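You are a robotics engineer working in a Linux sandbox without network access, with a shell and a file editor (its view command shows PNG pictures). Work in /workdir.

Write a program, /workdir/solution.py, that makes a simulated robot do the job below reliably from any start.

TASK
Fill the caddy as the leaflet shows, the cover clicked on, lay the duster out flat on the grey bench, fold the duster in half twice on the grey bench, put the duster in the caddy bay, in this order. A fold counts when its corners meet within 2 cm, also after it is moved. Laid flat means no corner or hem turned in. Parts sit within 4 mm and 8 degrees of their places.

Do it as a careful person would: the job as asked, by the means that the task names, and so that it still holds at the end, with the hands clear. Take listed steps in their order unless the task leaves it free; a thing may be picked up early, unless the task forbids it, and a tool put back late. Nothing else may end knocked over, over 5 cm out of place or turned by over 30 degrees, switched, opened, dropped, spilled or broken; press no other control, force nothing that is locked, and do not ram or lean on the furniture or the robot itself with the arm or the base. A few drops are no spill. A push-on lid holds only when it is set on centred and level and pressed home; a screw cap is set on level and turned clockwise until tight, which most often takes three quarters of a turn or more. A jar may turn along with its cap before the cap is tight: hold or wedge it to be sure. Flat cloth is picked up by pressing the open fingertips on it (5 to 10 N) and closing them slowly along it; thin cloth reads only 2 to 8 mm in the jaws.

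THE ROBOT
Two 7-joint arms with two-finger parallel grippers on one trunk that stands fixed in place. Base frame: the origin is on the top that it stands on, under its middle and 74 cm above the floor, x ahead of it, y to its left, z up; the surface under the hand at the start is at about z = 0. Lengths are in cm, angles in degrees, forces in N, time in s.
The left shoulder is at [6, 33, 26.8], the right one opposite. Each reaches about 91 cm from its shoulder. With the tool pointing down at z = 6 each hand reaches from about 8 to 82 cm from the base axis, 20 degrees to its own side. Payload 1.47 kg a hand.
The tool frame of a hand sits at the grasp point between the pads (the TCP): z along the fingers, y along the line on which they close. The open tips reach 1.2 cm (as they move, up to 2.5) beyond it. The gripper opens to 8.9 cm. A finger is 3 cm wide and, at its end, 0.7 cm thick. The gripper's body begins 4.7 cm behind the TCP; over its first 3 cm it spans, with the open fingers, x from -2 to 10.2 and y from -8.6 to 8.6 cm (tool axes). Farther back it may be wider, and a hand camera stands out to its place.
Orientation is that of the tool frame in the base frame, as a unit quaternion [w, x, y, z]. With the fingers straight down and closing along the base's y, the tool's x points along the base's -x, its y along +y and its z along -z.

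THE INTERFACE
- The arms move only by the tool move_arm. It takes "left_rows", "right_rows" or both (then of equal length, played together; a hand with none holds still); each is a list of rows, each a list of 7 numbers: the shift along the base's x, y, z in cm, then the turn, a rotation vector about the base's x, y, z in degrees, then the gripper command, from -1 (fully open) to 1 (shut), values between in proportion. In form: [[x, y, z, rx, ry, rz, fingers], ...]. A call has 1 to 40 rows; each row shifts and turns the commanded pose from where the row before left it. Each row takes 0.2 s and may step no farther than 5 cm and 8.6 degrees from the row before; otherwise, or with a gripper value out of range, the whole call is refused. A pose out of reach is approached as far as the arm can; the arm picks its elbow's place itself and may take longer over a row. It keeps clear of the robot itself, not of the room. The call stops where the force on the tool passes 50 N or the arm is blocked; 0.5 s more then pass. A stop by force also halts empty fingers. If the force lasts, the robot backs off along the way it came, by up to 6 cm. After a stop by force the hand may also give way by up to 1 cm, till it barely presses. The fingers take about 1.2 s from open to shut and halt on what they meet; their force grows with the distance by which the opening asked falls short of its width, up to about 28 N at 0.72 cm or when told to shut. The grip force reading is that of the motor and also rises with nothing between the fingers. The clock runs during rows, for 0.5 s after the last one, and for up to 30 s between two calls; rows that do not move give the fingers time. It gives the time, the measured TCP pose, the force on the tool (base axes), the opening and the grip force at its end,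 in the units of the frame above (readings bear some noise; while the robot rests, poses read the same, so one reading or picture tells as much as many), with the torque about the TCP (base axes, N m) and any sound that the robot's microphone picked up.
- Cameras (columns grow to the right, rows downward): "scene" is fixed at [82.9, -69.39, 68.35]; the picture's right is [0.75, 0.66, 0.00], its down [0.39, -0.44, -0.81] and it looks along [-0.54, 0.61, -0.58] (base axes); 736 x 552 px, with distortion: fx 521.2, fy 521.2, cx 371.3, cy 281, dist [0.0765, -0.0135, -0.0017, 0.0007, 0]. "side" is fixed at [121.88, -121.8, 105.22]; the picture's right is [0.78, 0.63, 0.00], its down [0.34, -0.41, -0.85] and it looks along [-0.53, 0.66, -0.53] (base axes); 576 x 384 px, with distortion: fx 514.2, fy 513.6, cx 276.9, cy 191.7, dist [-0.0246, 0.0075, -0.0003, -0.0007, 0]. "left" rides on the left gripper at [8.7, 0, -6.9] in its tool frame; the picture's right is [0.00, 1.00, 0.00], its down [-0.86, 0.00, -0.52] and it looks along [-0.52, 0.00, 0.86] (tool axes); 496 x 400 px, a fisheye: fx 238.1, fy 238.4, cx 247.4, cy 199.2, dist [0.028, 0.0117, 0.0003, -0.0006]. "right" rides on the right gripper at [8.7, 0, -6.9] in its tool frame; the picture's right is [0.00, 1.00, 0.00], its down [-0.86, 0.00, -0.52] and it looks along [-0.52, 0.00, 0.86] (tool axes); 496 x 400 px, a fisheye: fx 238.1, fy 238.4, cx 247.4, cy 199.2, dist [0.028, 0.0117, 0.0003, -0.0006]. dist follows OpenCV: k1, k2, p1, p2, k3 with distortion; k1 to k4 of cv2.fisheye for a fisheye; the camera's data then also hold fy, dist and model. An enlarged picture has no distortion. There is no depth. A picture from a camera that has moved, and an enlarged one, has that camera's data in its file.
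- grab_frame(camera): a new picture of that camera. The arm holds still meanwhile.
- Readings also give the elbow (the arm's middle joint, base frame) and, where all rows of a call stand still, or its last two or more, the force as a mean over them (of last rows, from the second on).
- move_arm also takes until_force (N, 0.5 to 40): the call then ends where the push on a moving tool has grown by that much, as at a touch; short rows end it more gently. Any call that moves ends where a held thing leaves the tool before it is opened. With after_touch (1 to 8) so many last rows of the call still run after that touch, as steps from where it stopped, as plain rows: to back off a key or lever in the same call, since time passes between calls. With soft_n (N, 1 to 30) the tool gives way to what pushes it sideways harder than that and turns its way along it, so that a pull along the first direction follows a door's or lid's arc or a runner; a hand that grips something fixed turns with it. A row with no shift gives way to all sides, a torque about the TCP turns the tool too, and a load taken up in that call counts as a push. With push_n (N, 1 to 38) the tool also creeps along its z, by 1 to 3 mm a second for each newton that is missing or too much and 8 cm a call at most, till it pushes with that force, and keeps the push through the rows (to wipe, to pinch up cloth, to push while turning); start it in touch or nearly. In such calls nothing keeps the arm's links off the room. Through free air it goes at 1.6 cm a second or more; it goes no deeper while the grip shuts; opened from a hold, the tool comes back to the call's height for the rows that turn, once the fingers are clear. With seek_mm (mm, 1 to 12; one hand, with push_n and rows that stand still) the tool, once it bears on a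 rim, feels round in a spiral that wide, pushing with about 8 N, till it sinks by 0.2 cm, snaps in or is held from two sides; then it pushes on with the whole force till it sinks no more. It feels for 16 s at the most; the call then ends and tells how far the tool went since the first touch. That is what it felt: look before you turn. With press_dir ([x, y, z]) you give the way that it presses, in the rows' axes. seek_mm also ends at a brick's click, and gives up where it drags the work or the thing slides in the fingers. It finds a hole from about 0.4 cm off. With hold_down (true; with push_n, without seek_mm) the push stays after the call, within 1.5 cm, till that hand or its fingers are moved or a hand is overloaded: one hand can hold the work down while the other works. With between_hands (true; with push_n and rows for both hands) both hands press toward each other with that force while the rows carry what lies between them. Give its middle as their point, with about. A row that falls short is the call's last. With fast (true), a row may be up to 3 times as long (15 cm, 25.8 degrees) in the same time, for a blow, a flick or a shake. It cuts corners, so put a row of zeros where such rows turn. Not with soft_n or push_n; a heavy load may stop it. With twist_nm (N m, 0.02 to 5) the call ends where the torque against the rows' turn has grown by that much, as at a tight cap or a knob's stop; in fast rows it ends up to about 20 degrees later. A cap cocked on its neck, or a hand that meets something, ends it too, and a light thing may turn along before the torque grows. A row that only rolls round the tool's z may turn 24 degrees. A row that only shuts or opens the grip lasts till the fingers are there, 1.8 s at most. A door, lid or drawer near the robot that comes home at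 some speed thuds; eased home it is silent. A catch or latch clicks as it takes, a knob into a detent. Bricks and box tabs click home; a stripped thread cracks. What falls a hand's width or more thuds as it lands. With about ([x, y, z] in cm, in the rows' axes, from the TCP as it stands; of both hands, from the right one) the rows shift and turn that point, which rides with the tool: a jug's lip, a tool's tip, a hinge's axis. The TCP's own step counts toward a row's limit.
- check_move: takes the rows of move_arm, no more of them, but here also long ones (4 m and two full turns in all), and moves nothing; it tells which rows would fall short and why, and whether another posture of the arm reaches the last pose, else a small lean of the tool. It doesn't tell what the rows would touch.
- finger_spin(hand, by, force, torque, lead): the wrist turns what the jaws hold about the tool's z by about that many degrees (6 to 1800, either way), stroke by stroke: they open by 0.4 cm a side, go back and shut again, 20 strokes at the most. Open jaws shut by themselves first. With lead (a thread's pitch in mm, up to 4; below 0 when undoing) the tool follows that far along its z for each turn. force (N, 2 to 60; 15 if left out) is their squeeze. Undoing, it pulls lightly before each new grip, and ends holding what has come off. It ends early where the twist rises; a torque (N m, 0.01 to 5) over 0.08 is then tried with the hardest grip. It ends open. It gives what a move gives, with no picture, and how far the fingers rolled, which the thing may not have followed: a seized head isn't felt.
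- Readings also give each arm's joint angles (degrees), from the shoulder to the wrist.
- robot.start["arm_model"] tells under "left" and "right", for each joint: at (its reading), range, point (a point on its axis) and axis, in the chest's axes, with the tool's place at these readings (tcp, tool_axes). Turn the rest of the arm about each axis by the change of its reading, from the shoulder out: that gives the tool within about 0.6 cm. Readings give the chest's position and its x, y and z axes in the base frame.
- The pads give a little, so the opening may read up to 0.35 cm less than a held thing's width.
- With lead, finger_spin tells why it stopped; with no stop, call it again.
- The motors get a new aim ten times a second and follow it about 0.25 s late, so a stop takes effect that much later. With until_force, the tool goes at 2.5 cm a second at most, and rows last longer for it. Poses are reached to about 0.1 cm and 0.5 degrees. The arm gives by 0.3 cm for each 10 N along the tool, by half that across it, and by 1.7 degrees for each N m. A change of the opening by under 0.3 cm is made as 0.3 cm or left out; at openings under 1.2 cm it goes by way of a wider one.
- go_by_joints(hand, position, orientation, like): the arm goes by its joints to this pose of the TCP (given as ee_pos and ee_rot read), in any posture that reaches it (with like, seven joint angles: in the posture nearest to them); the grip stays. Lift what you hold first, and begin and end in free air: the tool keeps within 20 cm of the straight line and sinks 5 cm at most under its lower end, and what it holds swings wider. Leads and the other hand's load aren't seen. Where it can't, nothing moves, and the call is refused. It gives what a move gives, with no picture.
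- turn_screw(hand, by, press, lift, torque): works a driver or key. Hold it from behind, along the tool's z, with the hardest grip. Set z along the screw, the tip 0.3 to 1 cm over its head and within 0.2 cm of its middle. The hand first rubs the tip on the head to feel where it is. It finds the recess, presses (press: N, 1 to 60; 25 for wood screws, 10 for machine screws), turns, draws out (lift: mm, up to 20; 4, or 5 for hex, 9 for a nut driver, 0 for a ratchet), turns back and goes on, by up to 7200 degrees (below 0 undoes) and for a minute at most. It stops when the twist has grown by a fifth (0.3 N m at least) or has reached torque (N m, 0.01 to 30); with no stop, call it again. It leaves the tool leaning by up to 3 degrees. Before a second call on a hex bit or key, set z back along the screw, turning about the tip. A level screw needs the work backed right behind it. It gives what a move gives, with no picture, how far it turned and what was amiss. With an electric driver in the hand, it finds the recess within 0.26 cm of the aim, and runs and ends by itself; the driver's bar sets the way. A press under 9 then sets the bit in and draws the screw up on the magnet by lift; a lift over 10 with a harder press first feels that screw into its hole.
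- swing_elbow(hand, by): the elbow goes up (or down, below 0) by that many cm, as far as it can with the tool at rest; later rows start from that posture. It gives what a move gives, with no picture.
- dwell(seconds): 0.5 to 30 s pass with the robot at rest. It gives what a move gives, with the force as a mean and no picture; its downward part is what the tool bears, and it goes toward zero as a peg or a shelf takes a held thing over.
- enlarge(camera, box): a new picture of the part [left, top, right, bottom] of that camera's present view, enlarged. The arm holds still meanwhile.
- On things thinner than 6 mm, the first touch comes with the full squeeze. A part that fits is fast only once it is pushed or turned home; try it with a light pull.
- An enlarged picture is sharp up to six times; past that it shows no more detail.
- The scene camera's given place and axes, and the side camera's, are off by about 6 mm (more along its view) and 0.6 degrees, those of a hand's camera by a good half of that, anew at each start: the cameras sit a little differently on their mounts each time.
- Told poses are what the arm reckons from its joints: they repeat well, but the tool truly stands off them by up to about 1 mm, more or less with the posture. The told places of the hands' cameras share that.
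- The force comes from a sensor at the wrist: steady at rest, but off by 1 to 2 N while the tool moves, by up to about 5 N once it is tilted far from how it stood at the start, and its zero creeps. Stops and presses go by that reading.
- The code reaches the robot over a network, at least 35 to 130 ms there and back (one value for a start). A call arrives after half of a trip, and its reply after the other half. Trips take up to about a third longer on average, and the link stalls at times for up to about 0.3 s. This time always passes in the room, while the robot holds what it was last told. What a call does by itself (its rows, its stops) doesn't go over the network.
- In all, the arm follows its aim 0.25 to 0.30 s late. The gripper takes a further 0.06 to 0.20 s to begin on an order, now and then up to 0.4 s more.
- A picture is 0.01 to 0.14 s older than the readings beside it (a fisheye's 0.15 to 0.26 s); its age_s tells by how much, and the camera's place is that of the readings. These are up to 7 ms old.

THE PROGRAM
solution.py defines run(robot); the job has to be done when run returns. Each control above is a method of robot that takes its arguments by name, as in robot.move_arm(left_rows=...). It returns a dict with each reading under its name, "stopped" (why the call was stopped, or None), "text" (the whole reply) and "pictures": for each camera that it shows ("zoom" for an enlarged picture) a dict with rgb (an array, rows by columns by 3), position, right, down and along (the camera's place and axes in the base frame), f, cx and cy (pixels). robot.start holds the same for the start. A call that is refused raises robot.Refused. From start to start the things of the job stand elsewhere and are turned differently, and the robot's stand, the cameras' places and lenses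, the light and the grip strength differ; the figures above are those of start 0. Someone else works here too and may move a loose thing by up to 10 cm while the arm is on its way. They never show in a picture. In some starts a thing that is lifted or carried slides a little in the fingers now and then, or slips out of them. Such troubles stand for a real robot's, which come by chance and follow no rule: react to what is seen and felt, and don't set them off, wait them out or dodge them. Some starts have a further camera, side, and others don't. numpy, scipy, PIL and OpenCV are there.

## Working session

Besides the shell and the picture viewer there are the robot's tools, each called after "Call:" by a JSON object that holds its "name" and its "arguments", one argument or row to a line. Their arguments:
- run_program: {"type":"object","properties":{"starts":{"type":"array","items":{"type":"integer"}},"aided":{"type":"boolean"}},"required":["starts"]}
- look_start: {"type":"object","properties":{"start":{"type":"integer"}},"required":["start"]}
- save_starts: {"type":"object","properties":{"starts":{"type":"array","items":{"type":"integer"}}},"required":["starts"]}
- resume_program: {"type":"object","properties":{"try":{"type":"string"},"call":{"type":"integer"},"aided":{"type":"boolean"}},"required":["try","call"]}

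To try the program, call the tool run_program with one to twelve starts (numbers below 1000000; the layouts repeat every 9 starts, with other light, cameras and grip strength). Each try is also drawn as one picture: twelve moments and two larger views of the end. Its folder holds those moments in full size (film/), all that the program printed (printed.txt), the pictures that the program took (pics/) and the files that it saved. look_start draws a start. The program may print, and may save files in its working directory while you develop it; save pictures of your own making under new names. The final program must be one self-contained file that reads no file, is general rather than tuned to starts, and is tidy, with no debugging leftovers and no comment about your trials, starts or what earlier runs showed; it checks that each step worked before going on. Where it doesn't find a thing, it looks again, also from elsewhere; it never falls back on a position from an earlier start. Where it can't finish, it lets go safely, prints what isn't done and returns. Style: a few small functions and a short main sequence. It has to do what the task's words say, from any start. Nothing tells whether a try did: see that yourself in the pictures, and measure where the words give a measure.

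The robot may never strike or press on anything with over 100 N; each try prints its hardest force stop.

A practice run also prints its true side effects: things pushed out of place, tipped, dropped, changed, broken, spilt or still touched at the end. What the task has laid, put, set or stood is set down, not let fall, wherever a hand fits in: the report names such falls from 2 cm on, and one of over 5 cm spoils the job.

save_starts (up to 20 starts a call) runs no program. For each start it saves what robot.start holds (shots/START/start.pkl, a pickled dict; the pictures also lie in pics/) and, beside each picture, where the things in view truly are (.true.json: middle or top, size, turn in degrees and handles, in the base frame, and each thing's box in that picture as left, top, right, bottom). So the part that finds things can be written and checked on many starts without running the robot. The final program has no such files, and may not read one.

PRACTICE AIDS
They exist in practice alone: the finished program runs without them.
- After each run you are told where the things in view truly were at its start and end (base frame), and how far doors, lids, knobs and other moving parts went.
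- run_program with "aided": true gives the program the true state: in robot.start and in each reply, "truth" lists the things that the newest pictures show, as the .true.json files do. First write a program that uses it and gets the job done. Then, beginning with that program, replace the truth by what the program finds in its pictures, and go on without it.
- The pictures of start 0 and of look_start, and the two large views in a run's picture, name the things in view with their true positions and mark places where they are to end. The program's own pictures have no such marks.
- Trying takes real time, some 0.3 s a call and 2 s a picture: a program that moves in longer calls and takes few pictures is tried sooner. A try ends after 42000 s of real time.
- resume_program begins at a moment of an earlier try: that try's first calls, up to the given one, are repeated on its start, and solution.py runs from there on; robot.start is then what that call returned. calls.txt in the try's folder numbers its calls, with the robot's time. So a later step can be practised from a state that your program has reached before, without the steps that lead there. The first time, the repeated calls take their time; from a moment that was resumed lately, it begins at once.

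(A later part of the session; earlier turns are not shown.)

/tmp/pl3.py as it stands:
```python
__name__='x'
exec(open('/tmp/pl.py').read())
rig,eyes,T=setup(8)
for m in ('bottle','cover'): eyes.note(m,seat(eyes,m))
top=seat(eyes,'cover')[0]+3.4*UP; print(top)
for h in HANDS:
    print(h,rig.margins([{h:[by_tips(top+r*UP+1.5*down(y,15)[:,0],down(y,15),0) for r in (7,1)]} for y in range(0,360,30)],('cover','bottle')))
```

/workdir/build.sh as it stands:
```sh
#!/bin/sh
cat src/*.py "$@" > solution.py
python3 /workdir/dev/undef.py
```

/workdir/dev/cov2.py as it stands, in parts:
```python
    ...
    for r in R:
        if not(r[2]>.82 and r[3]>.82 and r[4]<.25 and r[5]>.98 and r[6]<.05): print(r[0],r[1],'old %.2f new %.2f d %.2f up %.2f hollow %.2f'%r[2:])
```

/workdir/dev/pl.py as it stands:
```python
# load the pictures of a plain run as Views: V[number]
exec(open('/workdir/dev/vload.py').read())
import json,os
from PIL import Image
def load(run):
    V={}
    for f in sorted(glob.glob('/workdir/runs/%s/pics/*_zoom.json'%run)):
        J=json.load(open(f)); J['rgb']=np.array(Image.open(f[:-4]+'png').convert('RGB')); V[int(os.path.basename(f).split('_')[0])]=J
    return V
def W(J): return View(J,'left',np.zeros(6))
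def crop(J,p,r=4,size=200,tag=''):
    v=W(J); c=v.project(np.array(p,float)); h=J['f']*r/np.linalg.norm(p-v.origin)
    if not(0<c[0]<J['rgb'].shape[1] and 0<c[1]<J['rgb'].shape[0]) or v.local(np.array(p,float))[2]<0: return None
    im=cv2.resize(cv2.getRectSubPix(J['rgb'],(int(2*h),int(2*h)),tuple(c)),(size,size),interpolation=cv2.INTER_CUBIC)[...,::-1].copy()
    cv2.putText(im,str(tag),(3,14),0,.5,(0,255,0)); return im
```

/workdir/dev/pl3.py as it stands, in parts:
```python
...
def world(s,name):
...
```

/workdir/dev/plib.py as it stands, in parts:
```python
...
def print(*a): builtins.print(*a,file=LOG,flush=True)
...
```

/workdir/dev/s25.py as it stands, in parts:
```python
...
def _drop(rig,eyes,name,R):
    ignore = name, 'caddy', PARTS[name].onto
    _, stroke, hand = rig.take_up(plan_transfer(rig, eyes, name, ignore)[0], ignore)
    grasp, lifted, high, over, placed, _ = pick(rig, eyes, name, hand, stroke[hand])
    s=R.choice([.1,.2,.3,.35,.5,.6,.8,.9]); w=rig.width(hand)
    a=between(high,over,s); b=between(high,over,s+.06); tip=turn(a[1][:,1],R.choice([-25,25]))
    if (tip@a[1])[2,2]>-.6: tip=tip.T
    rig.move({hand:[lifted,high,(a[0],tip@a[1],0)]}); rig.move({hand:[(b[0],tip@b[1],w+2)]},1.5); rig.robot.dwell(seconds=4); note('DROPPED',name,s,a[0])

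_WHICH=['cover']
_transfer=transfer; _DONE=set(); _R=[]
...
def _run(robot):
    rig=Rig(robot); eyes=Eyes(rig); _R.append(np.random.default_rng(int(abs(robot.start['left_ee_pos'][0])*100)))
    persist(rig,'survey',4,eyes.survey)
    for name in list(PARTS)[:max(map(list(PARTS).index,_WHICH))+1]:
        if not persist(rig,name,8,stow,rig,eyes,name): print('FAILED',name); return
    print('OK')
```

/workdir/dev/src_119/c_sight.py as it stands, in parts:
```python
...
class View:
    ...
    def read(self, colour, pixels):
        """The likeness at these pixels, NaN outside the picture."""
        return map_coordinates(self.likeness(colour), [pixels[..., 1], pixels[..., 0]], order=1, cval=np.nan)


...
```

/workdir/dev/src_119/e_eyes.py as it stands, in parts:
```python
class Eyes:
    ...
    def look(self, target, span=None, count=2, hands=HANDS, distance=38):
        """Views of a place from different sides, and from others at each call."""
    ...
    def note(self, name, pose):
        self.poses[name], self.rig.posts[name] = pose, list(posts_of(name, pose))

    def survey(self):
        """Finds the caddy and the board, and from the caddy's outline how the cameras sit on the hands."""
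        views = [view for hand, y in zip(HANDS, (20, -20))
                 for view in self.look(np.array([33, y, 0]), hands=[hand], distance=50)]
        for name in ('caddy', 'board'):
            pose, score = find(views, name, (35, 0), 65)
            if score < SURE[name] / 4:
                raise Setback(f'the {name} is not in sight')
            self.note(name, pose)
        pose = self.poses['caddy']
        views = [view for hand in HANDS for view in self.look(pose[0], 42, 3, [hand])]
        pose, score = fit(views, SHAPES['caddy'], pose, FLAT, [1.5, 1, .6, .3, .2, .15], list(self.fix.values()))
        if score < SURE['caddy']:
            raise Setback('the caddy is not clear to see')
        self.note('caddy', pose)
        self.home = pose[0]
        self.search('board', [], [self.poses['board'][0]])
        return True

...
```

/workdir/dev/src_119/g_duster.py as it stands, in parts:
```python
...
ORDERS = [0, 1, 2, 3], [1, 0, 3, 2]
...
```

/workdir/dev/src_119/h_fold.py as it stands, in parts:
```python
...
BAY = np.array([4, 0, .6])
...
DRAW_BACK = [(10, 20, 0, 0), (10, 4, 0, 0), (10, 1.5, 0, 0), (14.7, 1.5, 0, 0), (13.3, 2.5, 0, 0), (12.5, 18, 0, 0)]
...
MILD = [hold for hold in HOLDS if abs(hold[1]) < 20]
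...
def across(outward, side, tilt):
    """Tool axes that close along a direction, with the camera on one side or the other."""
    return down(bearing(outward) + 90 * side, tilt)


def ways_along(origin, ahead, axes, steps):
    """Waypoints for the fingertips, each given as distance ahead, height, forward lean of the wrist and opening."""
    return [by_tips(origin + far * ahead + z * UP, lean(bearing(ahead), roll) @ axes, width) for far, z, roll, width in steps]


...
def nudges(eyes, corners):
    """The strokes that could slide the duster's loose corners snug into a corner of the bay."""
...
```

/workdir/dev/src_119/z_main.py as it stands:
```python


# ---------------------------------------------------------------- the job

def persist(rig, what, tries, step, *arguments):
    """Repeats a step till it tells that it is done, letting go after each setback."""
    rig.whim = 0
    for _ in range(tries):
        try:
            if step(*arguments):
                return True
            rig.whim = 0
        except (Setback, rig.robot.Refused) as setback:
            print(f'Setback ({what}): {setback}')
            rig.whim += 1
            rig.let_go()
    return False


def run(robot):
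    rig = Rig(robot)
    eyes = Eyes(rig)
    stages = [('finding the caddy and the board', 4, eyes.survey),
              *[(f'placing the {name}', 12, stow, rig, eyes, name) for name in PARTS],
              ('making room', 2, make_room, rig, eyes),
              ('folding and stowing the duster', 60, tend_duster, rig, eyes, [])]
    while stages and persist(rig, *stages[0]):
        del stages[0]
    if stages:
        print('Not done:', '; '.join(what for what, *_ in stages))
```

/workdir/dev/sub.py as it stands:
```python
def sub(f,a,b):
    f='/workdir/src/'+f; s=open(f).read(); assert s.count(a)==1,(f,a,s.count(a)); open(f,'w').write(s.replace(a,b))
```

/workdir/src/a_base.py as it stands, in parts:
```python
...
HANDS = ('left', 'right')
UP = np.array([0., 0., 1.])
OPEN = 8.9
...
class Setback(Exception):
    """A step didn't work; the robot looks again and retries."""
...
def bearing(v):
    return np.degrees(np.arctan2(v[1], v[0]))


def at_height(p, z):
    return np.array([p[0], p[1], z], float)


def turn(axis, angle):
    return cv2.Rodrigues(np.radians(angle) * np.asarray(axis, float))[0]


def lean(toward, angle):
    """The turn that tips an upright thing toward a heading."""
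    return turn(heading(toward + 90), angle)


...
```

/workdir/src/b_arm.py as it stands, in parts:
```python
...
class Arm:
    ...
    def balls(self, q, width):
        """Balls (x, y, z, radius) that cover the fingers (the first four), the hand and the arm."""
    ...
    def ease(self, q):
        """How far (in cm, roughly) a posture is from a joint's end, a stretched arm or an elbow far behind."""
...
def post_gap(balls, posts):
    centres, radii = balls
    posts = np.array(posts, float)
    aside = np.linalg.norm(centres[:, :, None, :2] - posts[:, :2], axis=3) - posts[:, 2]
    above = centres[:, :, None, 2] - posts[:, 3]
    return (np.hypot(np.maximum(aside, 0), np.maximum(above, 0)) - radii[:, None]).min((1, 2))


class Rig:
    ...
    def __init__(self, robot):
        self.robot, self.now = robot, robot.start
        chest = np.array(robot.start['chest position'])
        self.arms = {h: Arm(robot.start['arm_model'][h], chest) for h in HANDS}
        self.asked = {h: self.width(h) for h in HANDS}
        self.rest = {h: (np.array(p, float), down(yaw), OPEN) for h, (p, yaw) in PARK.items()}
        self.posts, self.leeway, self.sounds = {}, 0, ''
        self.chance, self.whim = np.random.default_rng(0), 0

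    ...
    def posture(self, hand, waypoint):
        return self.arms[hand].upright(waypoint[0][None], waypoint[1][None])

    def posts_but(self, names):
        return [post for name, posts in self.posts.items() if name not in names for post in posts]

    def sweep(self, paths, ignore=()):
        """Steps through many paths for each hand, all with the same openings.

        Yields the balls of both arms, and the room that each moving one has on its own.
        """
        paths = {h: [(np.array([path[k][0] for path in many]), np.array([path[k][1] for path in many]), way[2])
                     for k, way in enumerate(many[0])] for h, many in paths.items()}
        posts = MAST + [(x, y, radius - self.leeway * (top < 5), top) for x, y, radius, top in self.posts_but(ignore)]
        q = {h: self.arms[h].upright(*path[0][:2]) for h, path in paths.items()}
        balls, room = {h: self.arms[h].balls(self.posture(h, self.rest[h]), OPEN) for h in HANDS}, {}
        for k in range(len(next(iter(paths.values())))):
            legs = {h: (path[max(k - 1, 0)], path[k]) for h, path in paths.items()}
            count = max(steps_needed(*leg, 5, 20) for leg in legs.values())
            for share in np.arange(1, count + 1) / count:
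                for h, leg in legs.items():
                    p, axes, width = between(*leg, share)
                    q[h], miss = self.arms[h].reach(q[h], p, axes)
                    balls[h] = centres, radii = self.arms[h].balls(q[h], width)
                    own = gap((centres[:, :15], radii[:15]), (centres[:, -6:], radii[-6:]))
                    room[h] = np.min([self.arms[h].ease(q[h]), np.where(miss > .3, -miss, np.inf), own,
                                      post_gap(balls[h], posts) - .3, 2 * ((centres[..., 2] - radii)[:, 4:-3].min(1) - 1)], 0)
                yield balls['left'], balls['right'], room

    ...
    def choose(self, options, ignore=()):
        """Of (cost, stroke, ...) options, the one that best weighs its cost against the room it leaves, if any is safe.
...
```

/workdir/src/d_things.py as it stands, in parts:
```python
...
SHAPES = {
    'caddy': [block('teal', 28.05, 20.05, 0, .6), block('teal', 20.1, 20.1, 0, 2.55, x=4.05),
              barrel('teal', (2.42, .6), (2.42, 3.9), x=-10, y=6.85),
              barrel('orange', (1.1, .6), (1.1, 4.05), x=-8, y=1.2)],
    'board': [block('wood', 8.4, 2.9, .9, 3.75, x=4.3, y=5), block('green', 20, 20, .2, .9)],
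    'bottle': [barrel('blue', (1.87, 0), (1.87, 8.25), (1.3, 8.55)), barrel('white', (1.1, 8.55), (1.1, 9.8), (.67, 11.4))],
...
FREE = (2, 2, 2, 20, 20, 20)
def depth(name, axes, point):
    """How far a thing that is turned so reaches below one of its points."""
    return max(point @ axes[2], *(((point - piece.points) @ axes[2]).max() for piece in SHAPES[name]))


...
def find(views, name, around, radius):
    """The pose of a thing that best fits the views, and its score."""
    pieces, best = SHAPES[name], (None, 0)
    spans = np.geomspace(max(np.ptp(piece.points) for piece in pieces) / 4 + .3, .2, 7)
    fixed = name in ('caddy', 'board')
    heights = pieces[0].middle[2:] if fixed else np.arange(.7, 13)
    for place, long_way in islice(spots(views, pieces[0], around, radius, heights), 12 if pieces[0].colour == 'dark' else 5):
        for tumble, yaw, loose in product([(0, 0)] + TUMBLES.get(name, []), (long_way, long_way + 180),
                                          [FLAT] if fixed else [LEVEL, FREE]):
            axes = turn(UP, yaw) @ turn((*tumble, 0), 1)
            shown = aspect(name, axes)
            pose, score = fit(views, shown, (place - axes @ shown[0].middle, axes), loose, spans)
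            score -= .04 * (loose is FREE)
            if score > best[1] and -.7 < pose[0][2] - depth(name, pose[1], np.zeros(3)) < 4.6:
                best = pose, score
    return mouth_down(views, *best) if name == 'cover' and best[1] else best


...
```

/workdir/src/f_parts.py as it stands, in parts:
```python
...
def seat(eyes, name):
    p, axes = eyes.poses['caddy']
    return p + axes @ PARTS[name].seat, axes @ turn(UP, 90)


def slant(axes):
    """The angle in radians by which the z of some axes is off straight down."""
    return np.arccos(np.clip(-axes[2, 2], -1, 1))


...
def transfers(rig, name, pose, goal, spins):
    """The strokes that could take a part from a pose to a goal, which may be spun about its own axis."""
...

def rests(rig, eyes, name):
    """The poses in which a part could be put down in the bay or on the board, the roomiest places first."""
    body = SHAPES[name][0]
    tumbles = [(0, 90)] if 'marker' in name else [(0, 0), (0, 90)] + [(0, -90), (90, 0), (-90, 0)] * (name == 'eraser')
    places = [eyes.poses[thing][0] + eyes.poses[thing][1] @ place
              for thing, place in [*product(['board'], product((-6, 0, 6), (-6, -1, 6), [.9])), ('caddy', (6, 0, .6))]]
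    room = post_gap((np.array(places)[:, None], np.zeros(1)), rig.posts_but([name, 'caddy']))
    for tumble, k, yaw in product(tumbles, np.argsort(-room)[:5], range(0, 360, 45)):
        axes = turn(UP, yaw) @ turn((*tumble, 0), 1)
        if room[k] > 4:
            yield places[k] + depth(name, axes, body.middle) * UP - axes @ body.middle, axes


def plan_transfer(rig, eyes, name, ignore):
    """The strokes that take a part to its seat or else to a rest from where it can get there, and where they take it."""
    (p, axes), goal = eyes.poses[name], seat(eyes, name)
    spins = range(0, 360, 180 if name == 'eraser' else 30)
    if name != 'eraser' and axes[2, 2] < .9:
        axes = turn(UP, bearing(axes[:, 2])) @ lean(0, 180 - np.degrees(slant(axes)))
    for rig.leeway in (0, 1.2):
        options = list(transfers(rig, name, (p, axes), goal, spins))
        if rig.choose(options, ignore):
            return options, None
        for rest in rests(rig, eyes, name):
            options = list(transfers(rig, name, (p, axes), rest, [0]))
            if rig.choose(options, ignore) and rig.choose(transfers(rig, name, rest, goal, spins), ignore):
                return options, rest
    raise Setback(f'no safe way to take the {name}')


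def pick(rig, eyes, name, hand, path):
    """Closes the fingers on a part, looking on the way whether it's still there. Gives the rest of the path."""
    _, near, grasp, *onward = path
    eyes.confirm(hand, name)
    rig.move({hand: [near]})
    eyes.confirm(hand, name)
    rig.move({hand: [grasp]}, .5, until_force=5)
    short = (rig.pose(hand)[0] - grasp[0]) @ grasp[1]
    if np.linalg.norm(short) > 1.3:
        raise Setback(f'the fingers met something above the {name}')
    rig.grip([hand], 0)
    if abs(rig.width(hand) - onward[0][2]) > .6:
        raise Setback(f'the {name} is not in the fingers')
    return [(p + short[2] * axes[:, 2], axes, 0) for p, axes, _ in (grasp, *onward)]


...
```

View /workdir/shots/0/pics/000_side.png

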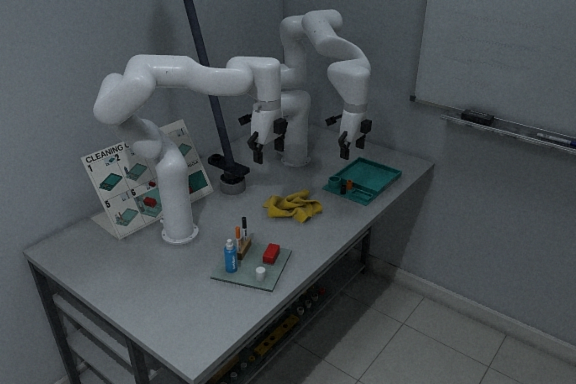

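```bash
cd /workdir; cat > /tmp/e.py <<'EOF'
exec(open('dev/sub.py').read())
sub('b_arm.py',"self.posts, self.leeway, self.sounds = {}, 0, ''","self.posts, self.fences, self.leeway, self.sounds = {}, [], 0, ''")
sub('b_arm.py',"""                    room[h] = np.min([self.arms[h].ease(q[h]), np.where(miss > .3, -miss, np.inf), own,
""","""                    inside = [limit - (centres @ way + radii)[:, :17].max(1) for way, limit in self.fences]
                    room[h] = np.min([self.arms[h].ease(q[h]), np.where(miss > .3, -miss, np.inf), own, *inside,
""")
sub('e_eyes.py',"""    def survey(self):""",'''    def fence_in(self):
        """Keeps hands and wrists from going far past the caddy or behind the shoulders, where walls may stand."""
        (p, axes), (board, _) = self.poses['caddy'], self.poses['board']
        marks = [(p, 29), (board, 29)] + [(arm.shoulder, 17) for arm in self.rig.arms.values()]
        ways = (axes * np.sign(p @ axes) * (1, -1, 0)).T[:2]
        self.rig.fences = [(way, max(mark @ way + past for mark, past in marks)) for way in ways]

    def survey(self):''')
sub('e_eyes.py',"""            self.note(name, pose)
        pose = self.poses['caddy']
        views = [view for hand in HANDS""","""            self.note(name, pose)
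        self.fence_in()
        pose = self.poses['caddy']
        views = [view for hand in HANDS""")
EOF
python3 /tmp/e.py; cat > dev/wl.py <<'EOF'
# how near do look poses and the joint moves between them come to the walls?
__name__='x'
exec(open('/workdir/dev/pl3.py').read())
for s,fence in product((0,2,8),(0,1)):
    rig,eyes=world(s,'bottle'); eyes.looks=0; eyes.shoot=lambda *a:None
    if fence: eyes.fence_in()
    p,axes=eyes.poses['caddy']; Q={h:rig.posture(h,rig.rest[h])[0] for h in HANDS}; W=[]
    def begin(stroke):
        for h in HANDS:
            q=rig.posture(h,stroke[h][0] if h in stroke else rig.rest[h])[0]
            c,r=rig.arms[h].balls(np.linspace(Q[h],q,25),OPEN); Q[h]=q
            e=((c-p)@axes)[...,:2]+r[:,None]; W.append(np.r_[e[-1].max(0),e.max((0,1))])
    rig.begin=begin; out={}
    T=[('grid',at_height(g,3),2,38,HANDS) for g in product((18,38,58),range(-40,41,20))]+[('seat',p+axes@(-8,0,4),2,38,HANDS),('bay',p+axes@BAY,3,48,HANDS),('survey',p,3,38,['left']),('first',np.array([33,20,0]),2,50,['left']),('lane',p-32*axes[:,0]+8*axes[:,1],3,48,HANDS),('caddy',p,2,38,HANDS)]
    for rep in range(8):
        rig.whim=rep//2
        for k in np.random.permutation(len(T)):
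            n,t,c,d,hs=T[k]; i=len(W)
            try: eyes.look(t,30,c,hs,d)
            except Setback: out.setdefault('fail',[]).append(np.r_[t,0])
            if rep%2: begin({})
            out.setdefault(n,[]).extend(W[i:])
    print('L',s,'fence',fence,[(np.round(w,1),round(l)) for w,l in rig.fences],'fails',len(out.pop('fail',[])))
    print('   ',*['%s %s'%(n,np.max(v,0).round(0).astype(int)) for n,v in sorted(out.items())])
EOF
export OMP_NUM_THREADS=1 OPENBLAS_NUM_THREADS=1; python3 dev/wl.py
```

```text
L 0 fence 0 [] fails 0
    bay [30 47 30 48] caddy [21 48 21 48] first [19 47 19 47] grid [34 51 34 52] lane [19 46 19 46] seat [19 46 19 46] survey [21 48 21 48]
L 0 fence 1 [(array([0., 1., 0.]), 64), (array([-1.,  0.,  0.]), 11)] fails 0
    bay [27 47 27 48] caddy [21 48 26 48] first [19 47 19 49] grid [26 49 32 50] lane [19 46 19 46] seat [19 49 19 49] survey [21 52 24 52]
L 2 fence 0 [] fails 0
    bay [23 56 25 56] caddy [21 56 21 60] first [16 57 16 57] grid [30 60 30 60] lane [16 57 16 58] seat [16 56 21 56] survey [21 56 21 56]
L 2 fence 1 [(array([0.7, 0.7, 0. ]), 89), (array([-0.7,  0.7,  0. ]), 36)] fails 0
    bay [23 56 25 56] caddy [21 56 21 58] first [16 58 16 58] grid [25 61 26 61] lane [16 58 23 58] seat [16 56 17 56] survey [21 56 23 56]
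L 8 fence 0 [] fails 0
    bay [14 48 16 48] caddy [21 47 21 47] first [ 9 46 10 46] grid [24 51 24 53] lane [ 9 48  9 48] seat [13 46 13 46] survey [21 46 21 49]
L 8 fence 1 [(array([0., 1., 0.]), 74), (array([-1.,  0.,  0.]), 11)] fails 0
    bay [13 48 15 48] caddy [19 46 20 48] first [ 9 46 16 51] grid [24 51 24 51] lane [ 9 48 12 48] seat [13 49 13 49] survey [21 50 21 50]
```

```bash
cd /workdir && cat dev/cspy.py | head -30; cat > /tmp/t.py <<'EOF'
__name__='x'
exec(open('/workdir/dev/pl3.py').read())
def exc(rig,eyes,stroke):
    p,axes=eyes.poses['caddy']
    return np.max([(((c-p)@axes)[...,:2]+r[:,None])[:,:17].max((0,1)) for L,R,_ in rig.sweep({h:[stroke[h]] for h in stroke}) for c,r in (L,R)],0)
for s in (0,2,8):
    rig,eyes=world(s,'eraser'); eyes.note('eraser',seat(eyes,'eraser')); p,axes=eyes.poses['caddy']
    o=rig.choose([(abs(hold[1]) / 12, {hand: ways_along(p, axes[:, 0], across(axes[:, 0], *hold), DRAW_BACK)}) for hand, hold in product(HANDS, MILD)], ['caddy'])
    print(s,'room',exc(rig,eyes,o[1]))
    for yaw,order in product(range(0,360,90),ORDERS):
        c=(p+2.5*axes[:,0]+axes@BAY*(1,1,0)+np.array([(7.4,-7.4,0),(7.4,7.4,0),(-7.4,7.4,0),(-7.4,-7.4,0)])@(axes@turn(UP,yaw)).T)[order]
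        o=rig.choose(nudges(eyes,c),['caddy']); print(' ',yaw,o and exc(rig,eyes,o[1]),end='')
    print()
for d in sorted(glob.glob('runs/114_*')+glob.glob('runs/100_*')):
    rig,eyes=world(int(d[-3:])%9,'eraser'); E=pickle.load(open(d+'/events.pkl','rb'))
    print(d[-3:],np.max([exc(rig,eyes,e['stroke']) for e in E if 'stroke' in e],0),end=' ')
EOF
export OMP_NUM_THREADS=1 OPENBLAS_NUM_THREADS=1; python3 /tmp/t.py
```

```text
# ---- dev cloth spy
_P={}
def _truth():
    for t in _RIG[0].robot.last.get('truth') or []:
        if t['name']=='duster': return t
def _rel(t):
    c=np.array(t['own_corners']); D=np.linalg.norm(c[:,None,:2]-c[:,:2],axis=2)
    return 'open %.2f top %.1f '%(t['lies_open'],t['top_z'])+str(c.round(1).tolist()).replace(' ','')+' d '+str(np.sort(D[np.triu_indices(4,1)]).round(1))
def _saw(r,*a):
    t=_truth(); _VIEWS[-1]['outline']=r[0]
    note('SEE',t and _rel(t))
_wrap(globals(),'see_duster',_saw)
_wrap(globals(),'box_of',lambda r,*a:note('BOX',str(r[0][:,:2].round(1).tolist()).replace(' ',''),'stray %.1f'%r[1]))
for _n in ('spread','fold_once','fold_again','carry'): _wrap(globals(),_n,lambda r,*a,n=_n:note('DID',n))
def _who(p):
    t=_truth()
    if not t: return '?'
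    d=np.linalg.norm(np.array(t['own_corners'])*(1,1,0)-p,axis=1); return 'c%d:%.1f'%(d.argmin(),d.min())
_wrap(globals(),'hem_ends',lambda G,rig,outline:note('TIPS',*['%.1f %s'%(s,_who(p)) for s,p,_ in tips_of(outline)]))
_wrap(globals(),'spreads',lambda o,rig,sq,tips:note('TRY',*[_who(t[1]) for t in tips],len(o)))
_EV=[]
def _ev(kind,**k): _EV.append(dict(kind=kind,n=_N[0],par={a:globals()[a] for a in _P.get('names',())},**k)); pickle.dump(_EV,open('events.pkl','wb'))
_pinch=pinch
def pinch(rig,stroke,layers):
    t=_truth()
    try: _pinch(rig,stroke,layers)
    finally: _ev('pinch',layers=layers,stroke=stroke,truth=t,w={h:rig.width(h) for h in stroke},pose={h:rig.pose(h) for h in stroke})
_wrap(globals(),'see_duster',lambda r,*a:_ev("see",outline=r[0],truth=_truth()))
_wrap(globals(),'creasing',lambda r,*a:note('CREASE %.3f'%r))
0 room [20.2  32.34]
  0 [16.53 32.34]  0 [16.53 32.34]  90 [20.85 32.34]  90 [16.79 32.34]  180 [13.73 32.34]  180 [13.73 32.34]  270 [16.79 32.34]  270 [16.05 32.34]
2 room [20.2  17.92]
  0 [16.53 15.77]  0 [16.53 22.89]  90 [20.85 19.03]  90 [16.79 19.57]  180 [13.73 23.32]  180 [13.73 16.07]  270 [16.79 16.91]  270 [16.05 16.65]
8 room [20.2  32.34]
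  0 [16.53 32.34]  0 [16.53 32.34]  90 [20.85 32.34]  90 [16.79 32.34]  180 [13.73 32.34]  180 [13.73 32.34]  270 [16.79 32.34]  270 [16.05 32.34]Traceback (most recent call last):
  File "/tmp/t.py", line 16, in <module>
    print(d[-3:],np.max([exc(rig,eyes,e['stroke']) for e in E if 'stroke' in e],0),end=' ')
                         ~~~^^^^^^^^^^^^^^^^^^^^^^
  File "/tmp/t.py", line 5, in exc
    return np.max([(((c-p)@axes)[...,:2]+r[:,None])[:,:17].max((0,1)) for L,R,_ in rig.sweep({h:[stroke[h]] for h in stroke}) for c,r in (L,R)],0)
                                                                                   ~~~~~~~~~^^^^^^^^^^^^^^^^^^^^^^^^^^^^^^^^^
  File "<string>", line 133, in sweep
TypeError: 'int' object is not iterable
```

```bash
cd /workdir && sed -i "s/if 'stroke' in e\]/if e['kind'] in('pinch','lay') and isinstance(next(iter(e['stroke'].values())),list)]/; s/^for s in (0,2,8)/for s in ()/" /tmp/t.py && export OMP_NUM_THREADS=1 OPENBLAS_NUM_THREADS=1 && python3 /tmp/t.py; sed -i 's/(p, 29), (board, 29)/(p, 26), (board, 26)/' src/e_eyes.py; sed -i 's/product((0,2,8),(0,1))/product((0,1,2,8),(1,))/; s/range(8)/range(12)/' dev/wl.py; echo; python3 dev/wl.py
```

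```text
247 [19.3  32.34] 248 [-0.66 32.35] 249 [-0.72 33.02] 250 [-1.61 34.5 ] 251 [-7.23 32.34] 252 [-3.13 33.17] 253 [ 0.68 33.61] 254 [15.71 35.35] 255 [15.71 36.55] 262 [-0.29 32.56] 263 [-6.62 35.6 ] 264 [-2.32 36.52] 265 [-2.42 34.09] 266 [-0.63 32.64] 267 [19.3  32.34] 268 [-1.85 32.35] 269 [-3.46 32.34] 270 [-2.29 32.88] 271 [ 0.05 32.34] 272 [-6.02 34.84] 273 [15.71 35.69] 274 [-2.37 33.08] 275 [19.3  32.35] 276 [-2.53 33.2 ] 
L 0 fence 1 [(array([0., 1., 0.]), 61), (array([-1.,  0.,  0.]), 11)] fails 0
    bay [19 47 21 47] caddy [21 48 21 48] first [19 46 19 47] grid [24 51 25 52] lane [19 46 19 46] seat [19 46 24 48] survey [21 48 21 48]
L 1 fence 1 [(array([0., 1., 0.]), 61), (array([-1.,  0.,  0.]), 11)] fails 0
    bay [19 47 21 47] caddy [21 48 21 48] first [19 47 21 47] grid [24 51 25 52] lane [19 46 19 49] seat [19 49 19 49] survey [21 48 24 48]
L 2 fence 1 [(array([0.7, 0.7, 0. ]), 86), (array([-0.7,  0.7,  0. ]), 36)] fails 0
    bay [23 56 25 57] caddy [21 56 21 56] first [16 58 16 58] grid [20 58 23 58] lane [16 58 16 58] seat [16 56 17 56] survey [21 56 21 56]
L 8 fence 1 [(array([0., 1., 0.]), 71), (array([-1.,  0.,  0.]), 11)] fails 0
    bay [14 49 15 49] caddy [21 46 21 48] first [ 9 47  9 47] grid [24 51 24 51] lane [ 9 48 10 48] seat [17 47 19 48] survey [21 50 22 50]
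```

```bash
cd /workdir && cat > /tmp/e.py <<'EOF'
exec(open('dev/sub.py').read())
s=open('src/f_parts.py').read()
a=s.index("def rests("); b=s.index("def pick(")
s=s[:a]+'''def rests(rig, eyes, name):
    """The poses in which a part could be put down in the bay or on the board, the roomiest places first."""
    def room(points):
        return post_gap((points[None], np.zeros(1)), rig.posts_but([name, 'caddy']))[0]

    points = np.vstack([np.zeros(3), *(piece.points for piece in SHAPES[name])])
    centre = points[:, 2].max() / 2 * UP
    tumbles = [(0, 90)] if 'marker' in name else [(0, 0), (0, 90)] + [(0, -90), (90, 0), (-90, 0)] * (name == 'eraser')
    places = [eyes.poses[thing][0] + eyes.poses[thing][1] @ place
              for thing, place in [*product(['board'], product((-6, 0, 6), (-6, -1, 6), [.9])), ('caddy', (6, 0, .6))]]
    for tumble, place, yaw in product(tumbles, sorted(places, key=lambda p: -room(p[None]))[:4], range(0, 360, 45)):
        axes = turn(UP, yaw) @ turn((*tumble, 0), 1)
        p = place + depth(name, axes, centre) * UP - axes @ centre
        if room(p + points @ axes.T) > 2 and room(place[None]) > 4:
            yield p, axes


def plan_transfer(rig, eyes, name, ignore):
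    """The strokes that take a part to its seat, or else to a rest, best one from where it can get there, and that rest.

    If there is no other way, the fingers may come close to low things.
    """
    (p, axes), goal, relay = eyes.poses[name], seat(eyes, name), None
    spins = range(0, 360, 180 if name == 'eraser' else 30)
    if name != 'eraser' and axes[2, 2] < .9:
        axes = turn(UP, bearing(axes[:, 2])) @ lean(0, 180 - np.degrees(slant(axes)))
    for rig.leeway in (0, 1.2):
        options = list(transfers(rig, name, (p, axes), goal, spins))
        if rig.choose(options, ignore):
            return options, None
        for rest in rests(rig, eyes, name):
            options = list(transfers(rig, name, (p, axes), rest, [0]))
            if rig.choose(options, ignore):
                relay = options, rest
                if rig.choose(transfers(rig, name, rest, goal, spins), ignore):
                    break
        if relay:
            return relay
    raise Setback(f'no safe way to take the {name}')


'''+s[b:]
open('src/f_parts.py','w').write(s)
sub('z_main.py',"    rig.whim = 0\n    for _","    rig.whim = rig.leeway = 0\n    for _")
sub('d_things.py',"""            score -= .04 * (loose is FREE)
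            if score > best[1] and -.7 < pose[0][2] - depth(name, pose[1], np.zeros(3)) < 4.6:
                best = pose, score
""","""            disc = name == 'cover' and tumble == (0, 0)
            score -= .04 * (loose is FREE) + .1 * disc
            if score > best[1] and -.7 < pose[0][2] - depth(name, pose[1], np.zeros(3)) < (12 if disc else 4.6):
                best = pose, score
""")
sub('d_things.py','''    """The pose of a thing that best fits the views, and its score."""''','''    """The pose of a thing that best fits the views, and its score. Freer fits and plainer shapes have to fit better."""''')
EOF
python3 /tmp/e.py; ./build.sh; export OMP_NUM_THREADS=1 OPENBLAS_NUM_THREADS=1; sed -i 's/r\[3\]>.82/r[3]>.8/' dev/cov2.py; python3 dev/cov2.py; python3 dev/cov.py;  time python3 dev/pl3.py "bottle,eraser" 72
```

```text
161
069_start203 92 old 0.83 new 0.75 d 0.03 up 1.00 hollow -0.24
069_start203 97 old 0.44 new 0.35 d 23.62 up -0.00 hollow 0.08
069_start203 122 old 0.45 new 0.41 d 8.47 up 0.00 hollow -0.00
092_start219 54 old 0.99 new 0.89 d 0.02 up 1.00 hollow 0.05
099_start237 54 old 1.00 new 0.90 d 0.01 up 1.00 hollow 0.06
114_start265 81 old 0.46 new 0.36 d 0.18 up 1.00 hollow nan

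 0 t0: 0.84 e0.1 t0 | 0.43 e19.5 t29 z10 | 0.85 e0.3 t0 | 0.85 e0.1 t0 | 0.86 e0.1 t0 | 
 1 t0: 0.83 e0.1 t0 | 0.88 e0.1 t0 | 0.85 e0.3 t0 | 0.88 e0.0 t0 | 0.85 e0.2 t0 | 
 2 t90: 0.93 e0.1 t90 | 0.85 e0.1 t90 | 0.93 e0.1 t90 | 0.93 e0.1 t90 | 0.84 e0.1 t90 | 
 4 t90: 0.75 e17.0 t16 z8 | 0.82 e0.1 t90 | 0.00 e0.3 t90 | 0.45 e23.2 t90 z4 | 0.60 e16.7 t0 z7 | 
 5 t-1: 0.44 e114.5 t90 z3 | 0.42 e103.3 t27 z11 | 0.45 e113.4 t90 z3 | 0.49 e112.8 t90 z1 | 0.45 e124.1 t90 z1 | 
 6 t90: 0.00 e1.0 t103 z2 | 0.78 e0.3 t90 | 0.82 e0.3 t90 | 0.00 e0.3 t90 | 0.00 e0.2 t90 | 
 7 t-1: 0.38 e110.7 t0 z7 | 0.00 e118.7 t90 z1 | 0.45 e113.2 t90 z2 | 0.49 e112.8 t90 z1 | 0.41 e124.4 t90 z6 | 
 8 t90: 0.87 e0.1 t90 | 0.79 e0.1 t90 | 0.40 e18.0 t90 z1 | 0.73 e0.1 t90 | 0.78 e0.1 t90 | 
 9 t90: 0.76 e0.1 t90 | 0.78 e0.1 t90 | 0.00 e0.1 t90 | 0.39 e19.5 t90 z3 | 0.74 e0.0 t90 | 
 10 t180: 0.74 e0.2 t180 | 0.51 e4.6 t0 z6 | 0.81 e0.3 t180 | 0.75 e0.1 t180 | 0.79 e0.1 t180 | 
 284 t180: 0.64 e0.7 t180 | 0.41 e6.5 t0 z8 | 0.72 e41.9 t0 z9 | 0.52 e1.7 t0 z3 | 0.71 e41.2 t17 z9 | 0.65 e42.6 t90 z1 | 
 999 t180: 0.75 e41.6 t35 z8 | 0.00 e44.9 t90 z4 | 0.75 e41.8 t36 z9 | 0.57 e39.5 t90 z3 | 22.59607172012329
bottle Counter({'ok1': 42, 'relay1': 25, 'NONE': 5}) max time 18
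   2 L2 [ 11.56 -20.88   2.77] dir 67 up 0
   14 L5 [ 15.08 -35.35   1.87] dir -86 up 0
   22 L4 [ 27.17 -31.85   2.77] dir 172 up 0
   29 L2 [  8.06 -14.02   2.77] dir 142 up 0
   38 L2 [  2.5  -18.61   2.77] dir -59 up 0
eraser Counter({'ok1': 41, 'relay1': 31}) max time 8
real	3m6.404s
user	6m8.040s
sys	0m0.348s
```

```bash
cd /workdir && cat > /tmp/e.py <<'EOF'
exec(open('dev/sub.py').read())
sub('d_things.py',"""            disc = name == 'cover' and tumble == (0, 0)
            score -= .04 * (loose is FREE) + .1 * disc
            if score > best[1] and -.7 < pose[0][2] - depth(name, pose[1], np.zeros(3)) < (12 if disc else 4.6):
""","""            score -= .04 * (loose is FREE) + .08 * (name == 'cover' and tumble == (0, 0))
            if score > best[1] and -.7 < pose[0][2] - depth(name, pose[1], np.zeros(3)) < 4.6:
""")
s=open('dev/s25.py').read()
s=s.replace("_WHICH=['cover']","_WHICH=['bottle']").replace("R.choice([-25,25])","R.choice([-8,8])").replace("[.1,.2,.3,.35,.5,.6,.8,.9]","[0,0,.05,.1,.2,.3,.5,.8,.9]").replace("name,8,stow","name,6,stow")
open('dev/s25.py','w').write(s)
EOF
python3 /tmp/e.py; ./build.sh dev/spy.py dev/s25.py
```

```text
(no output)
```

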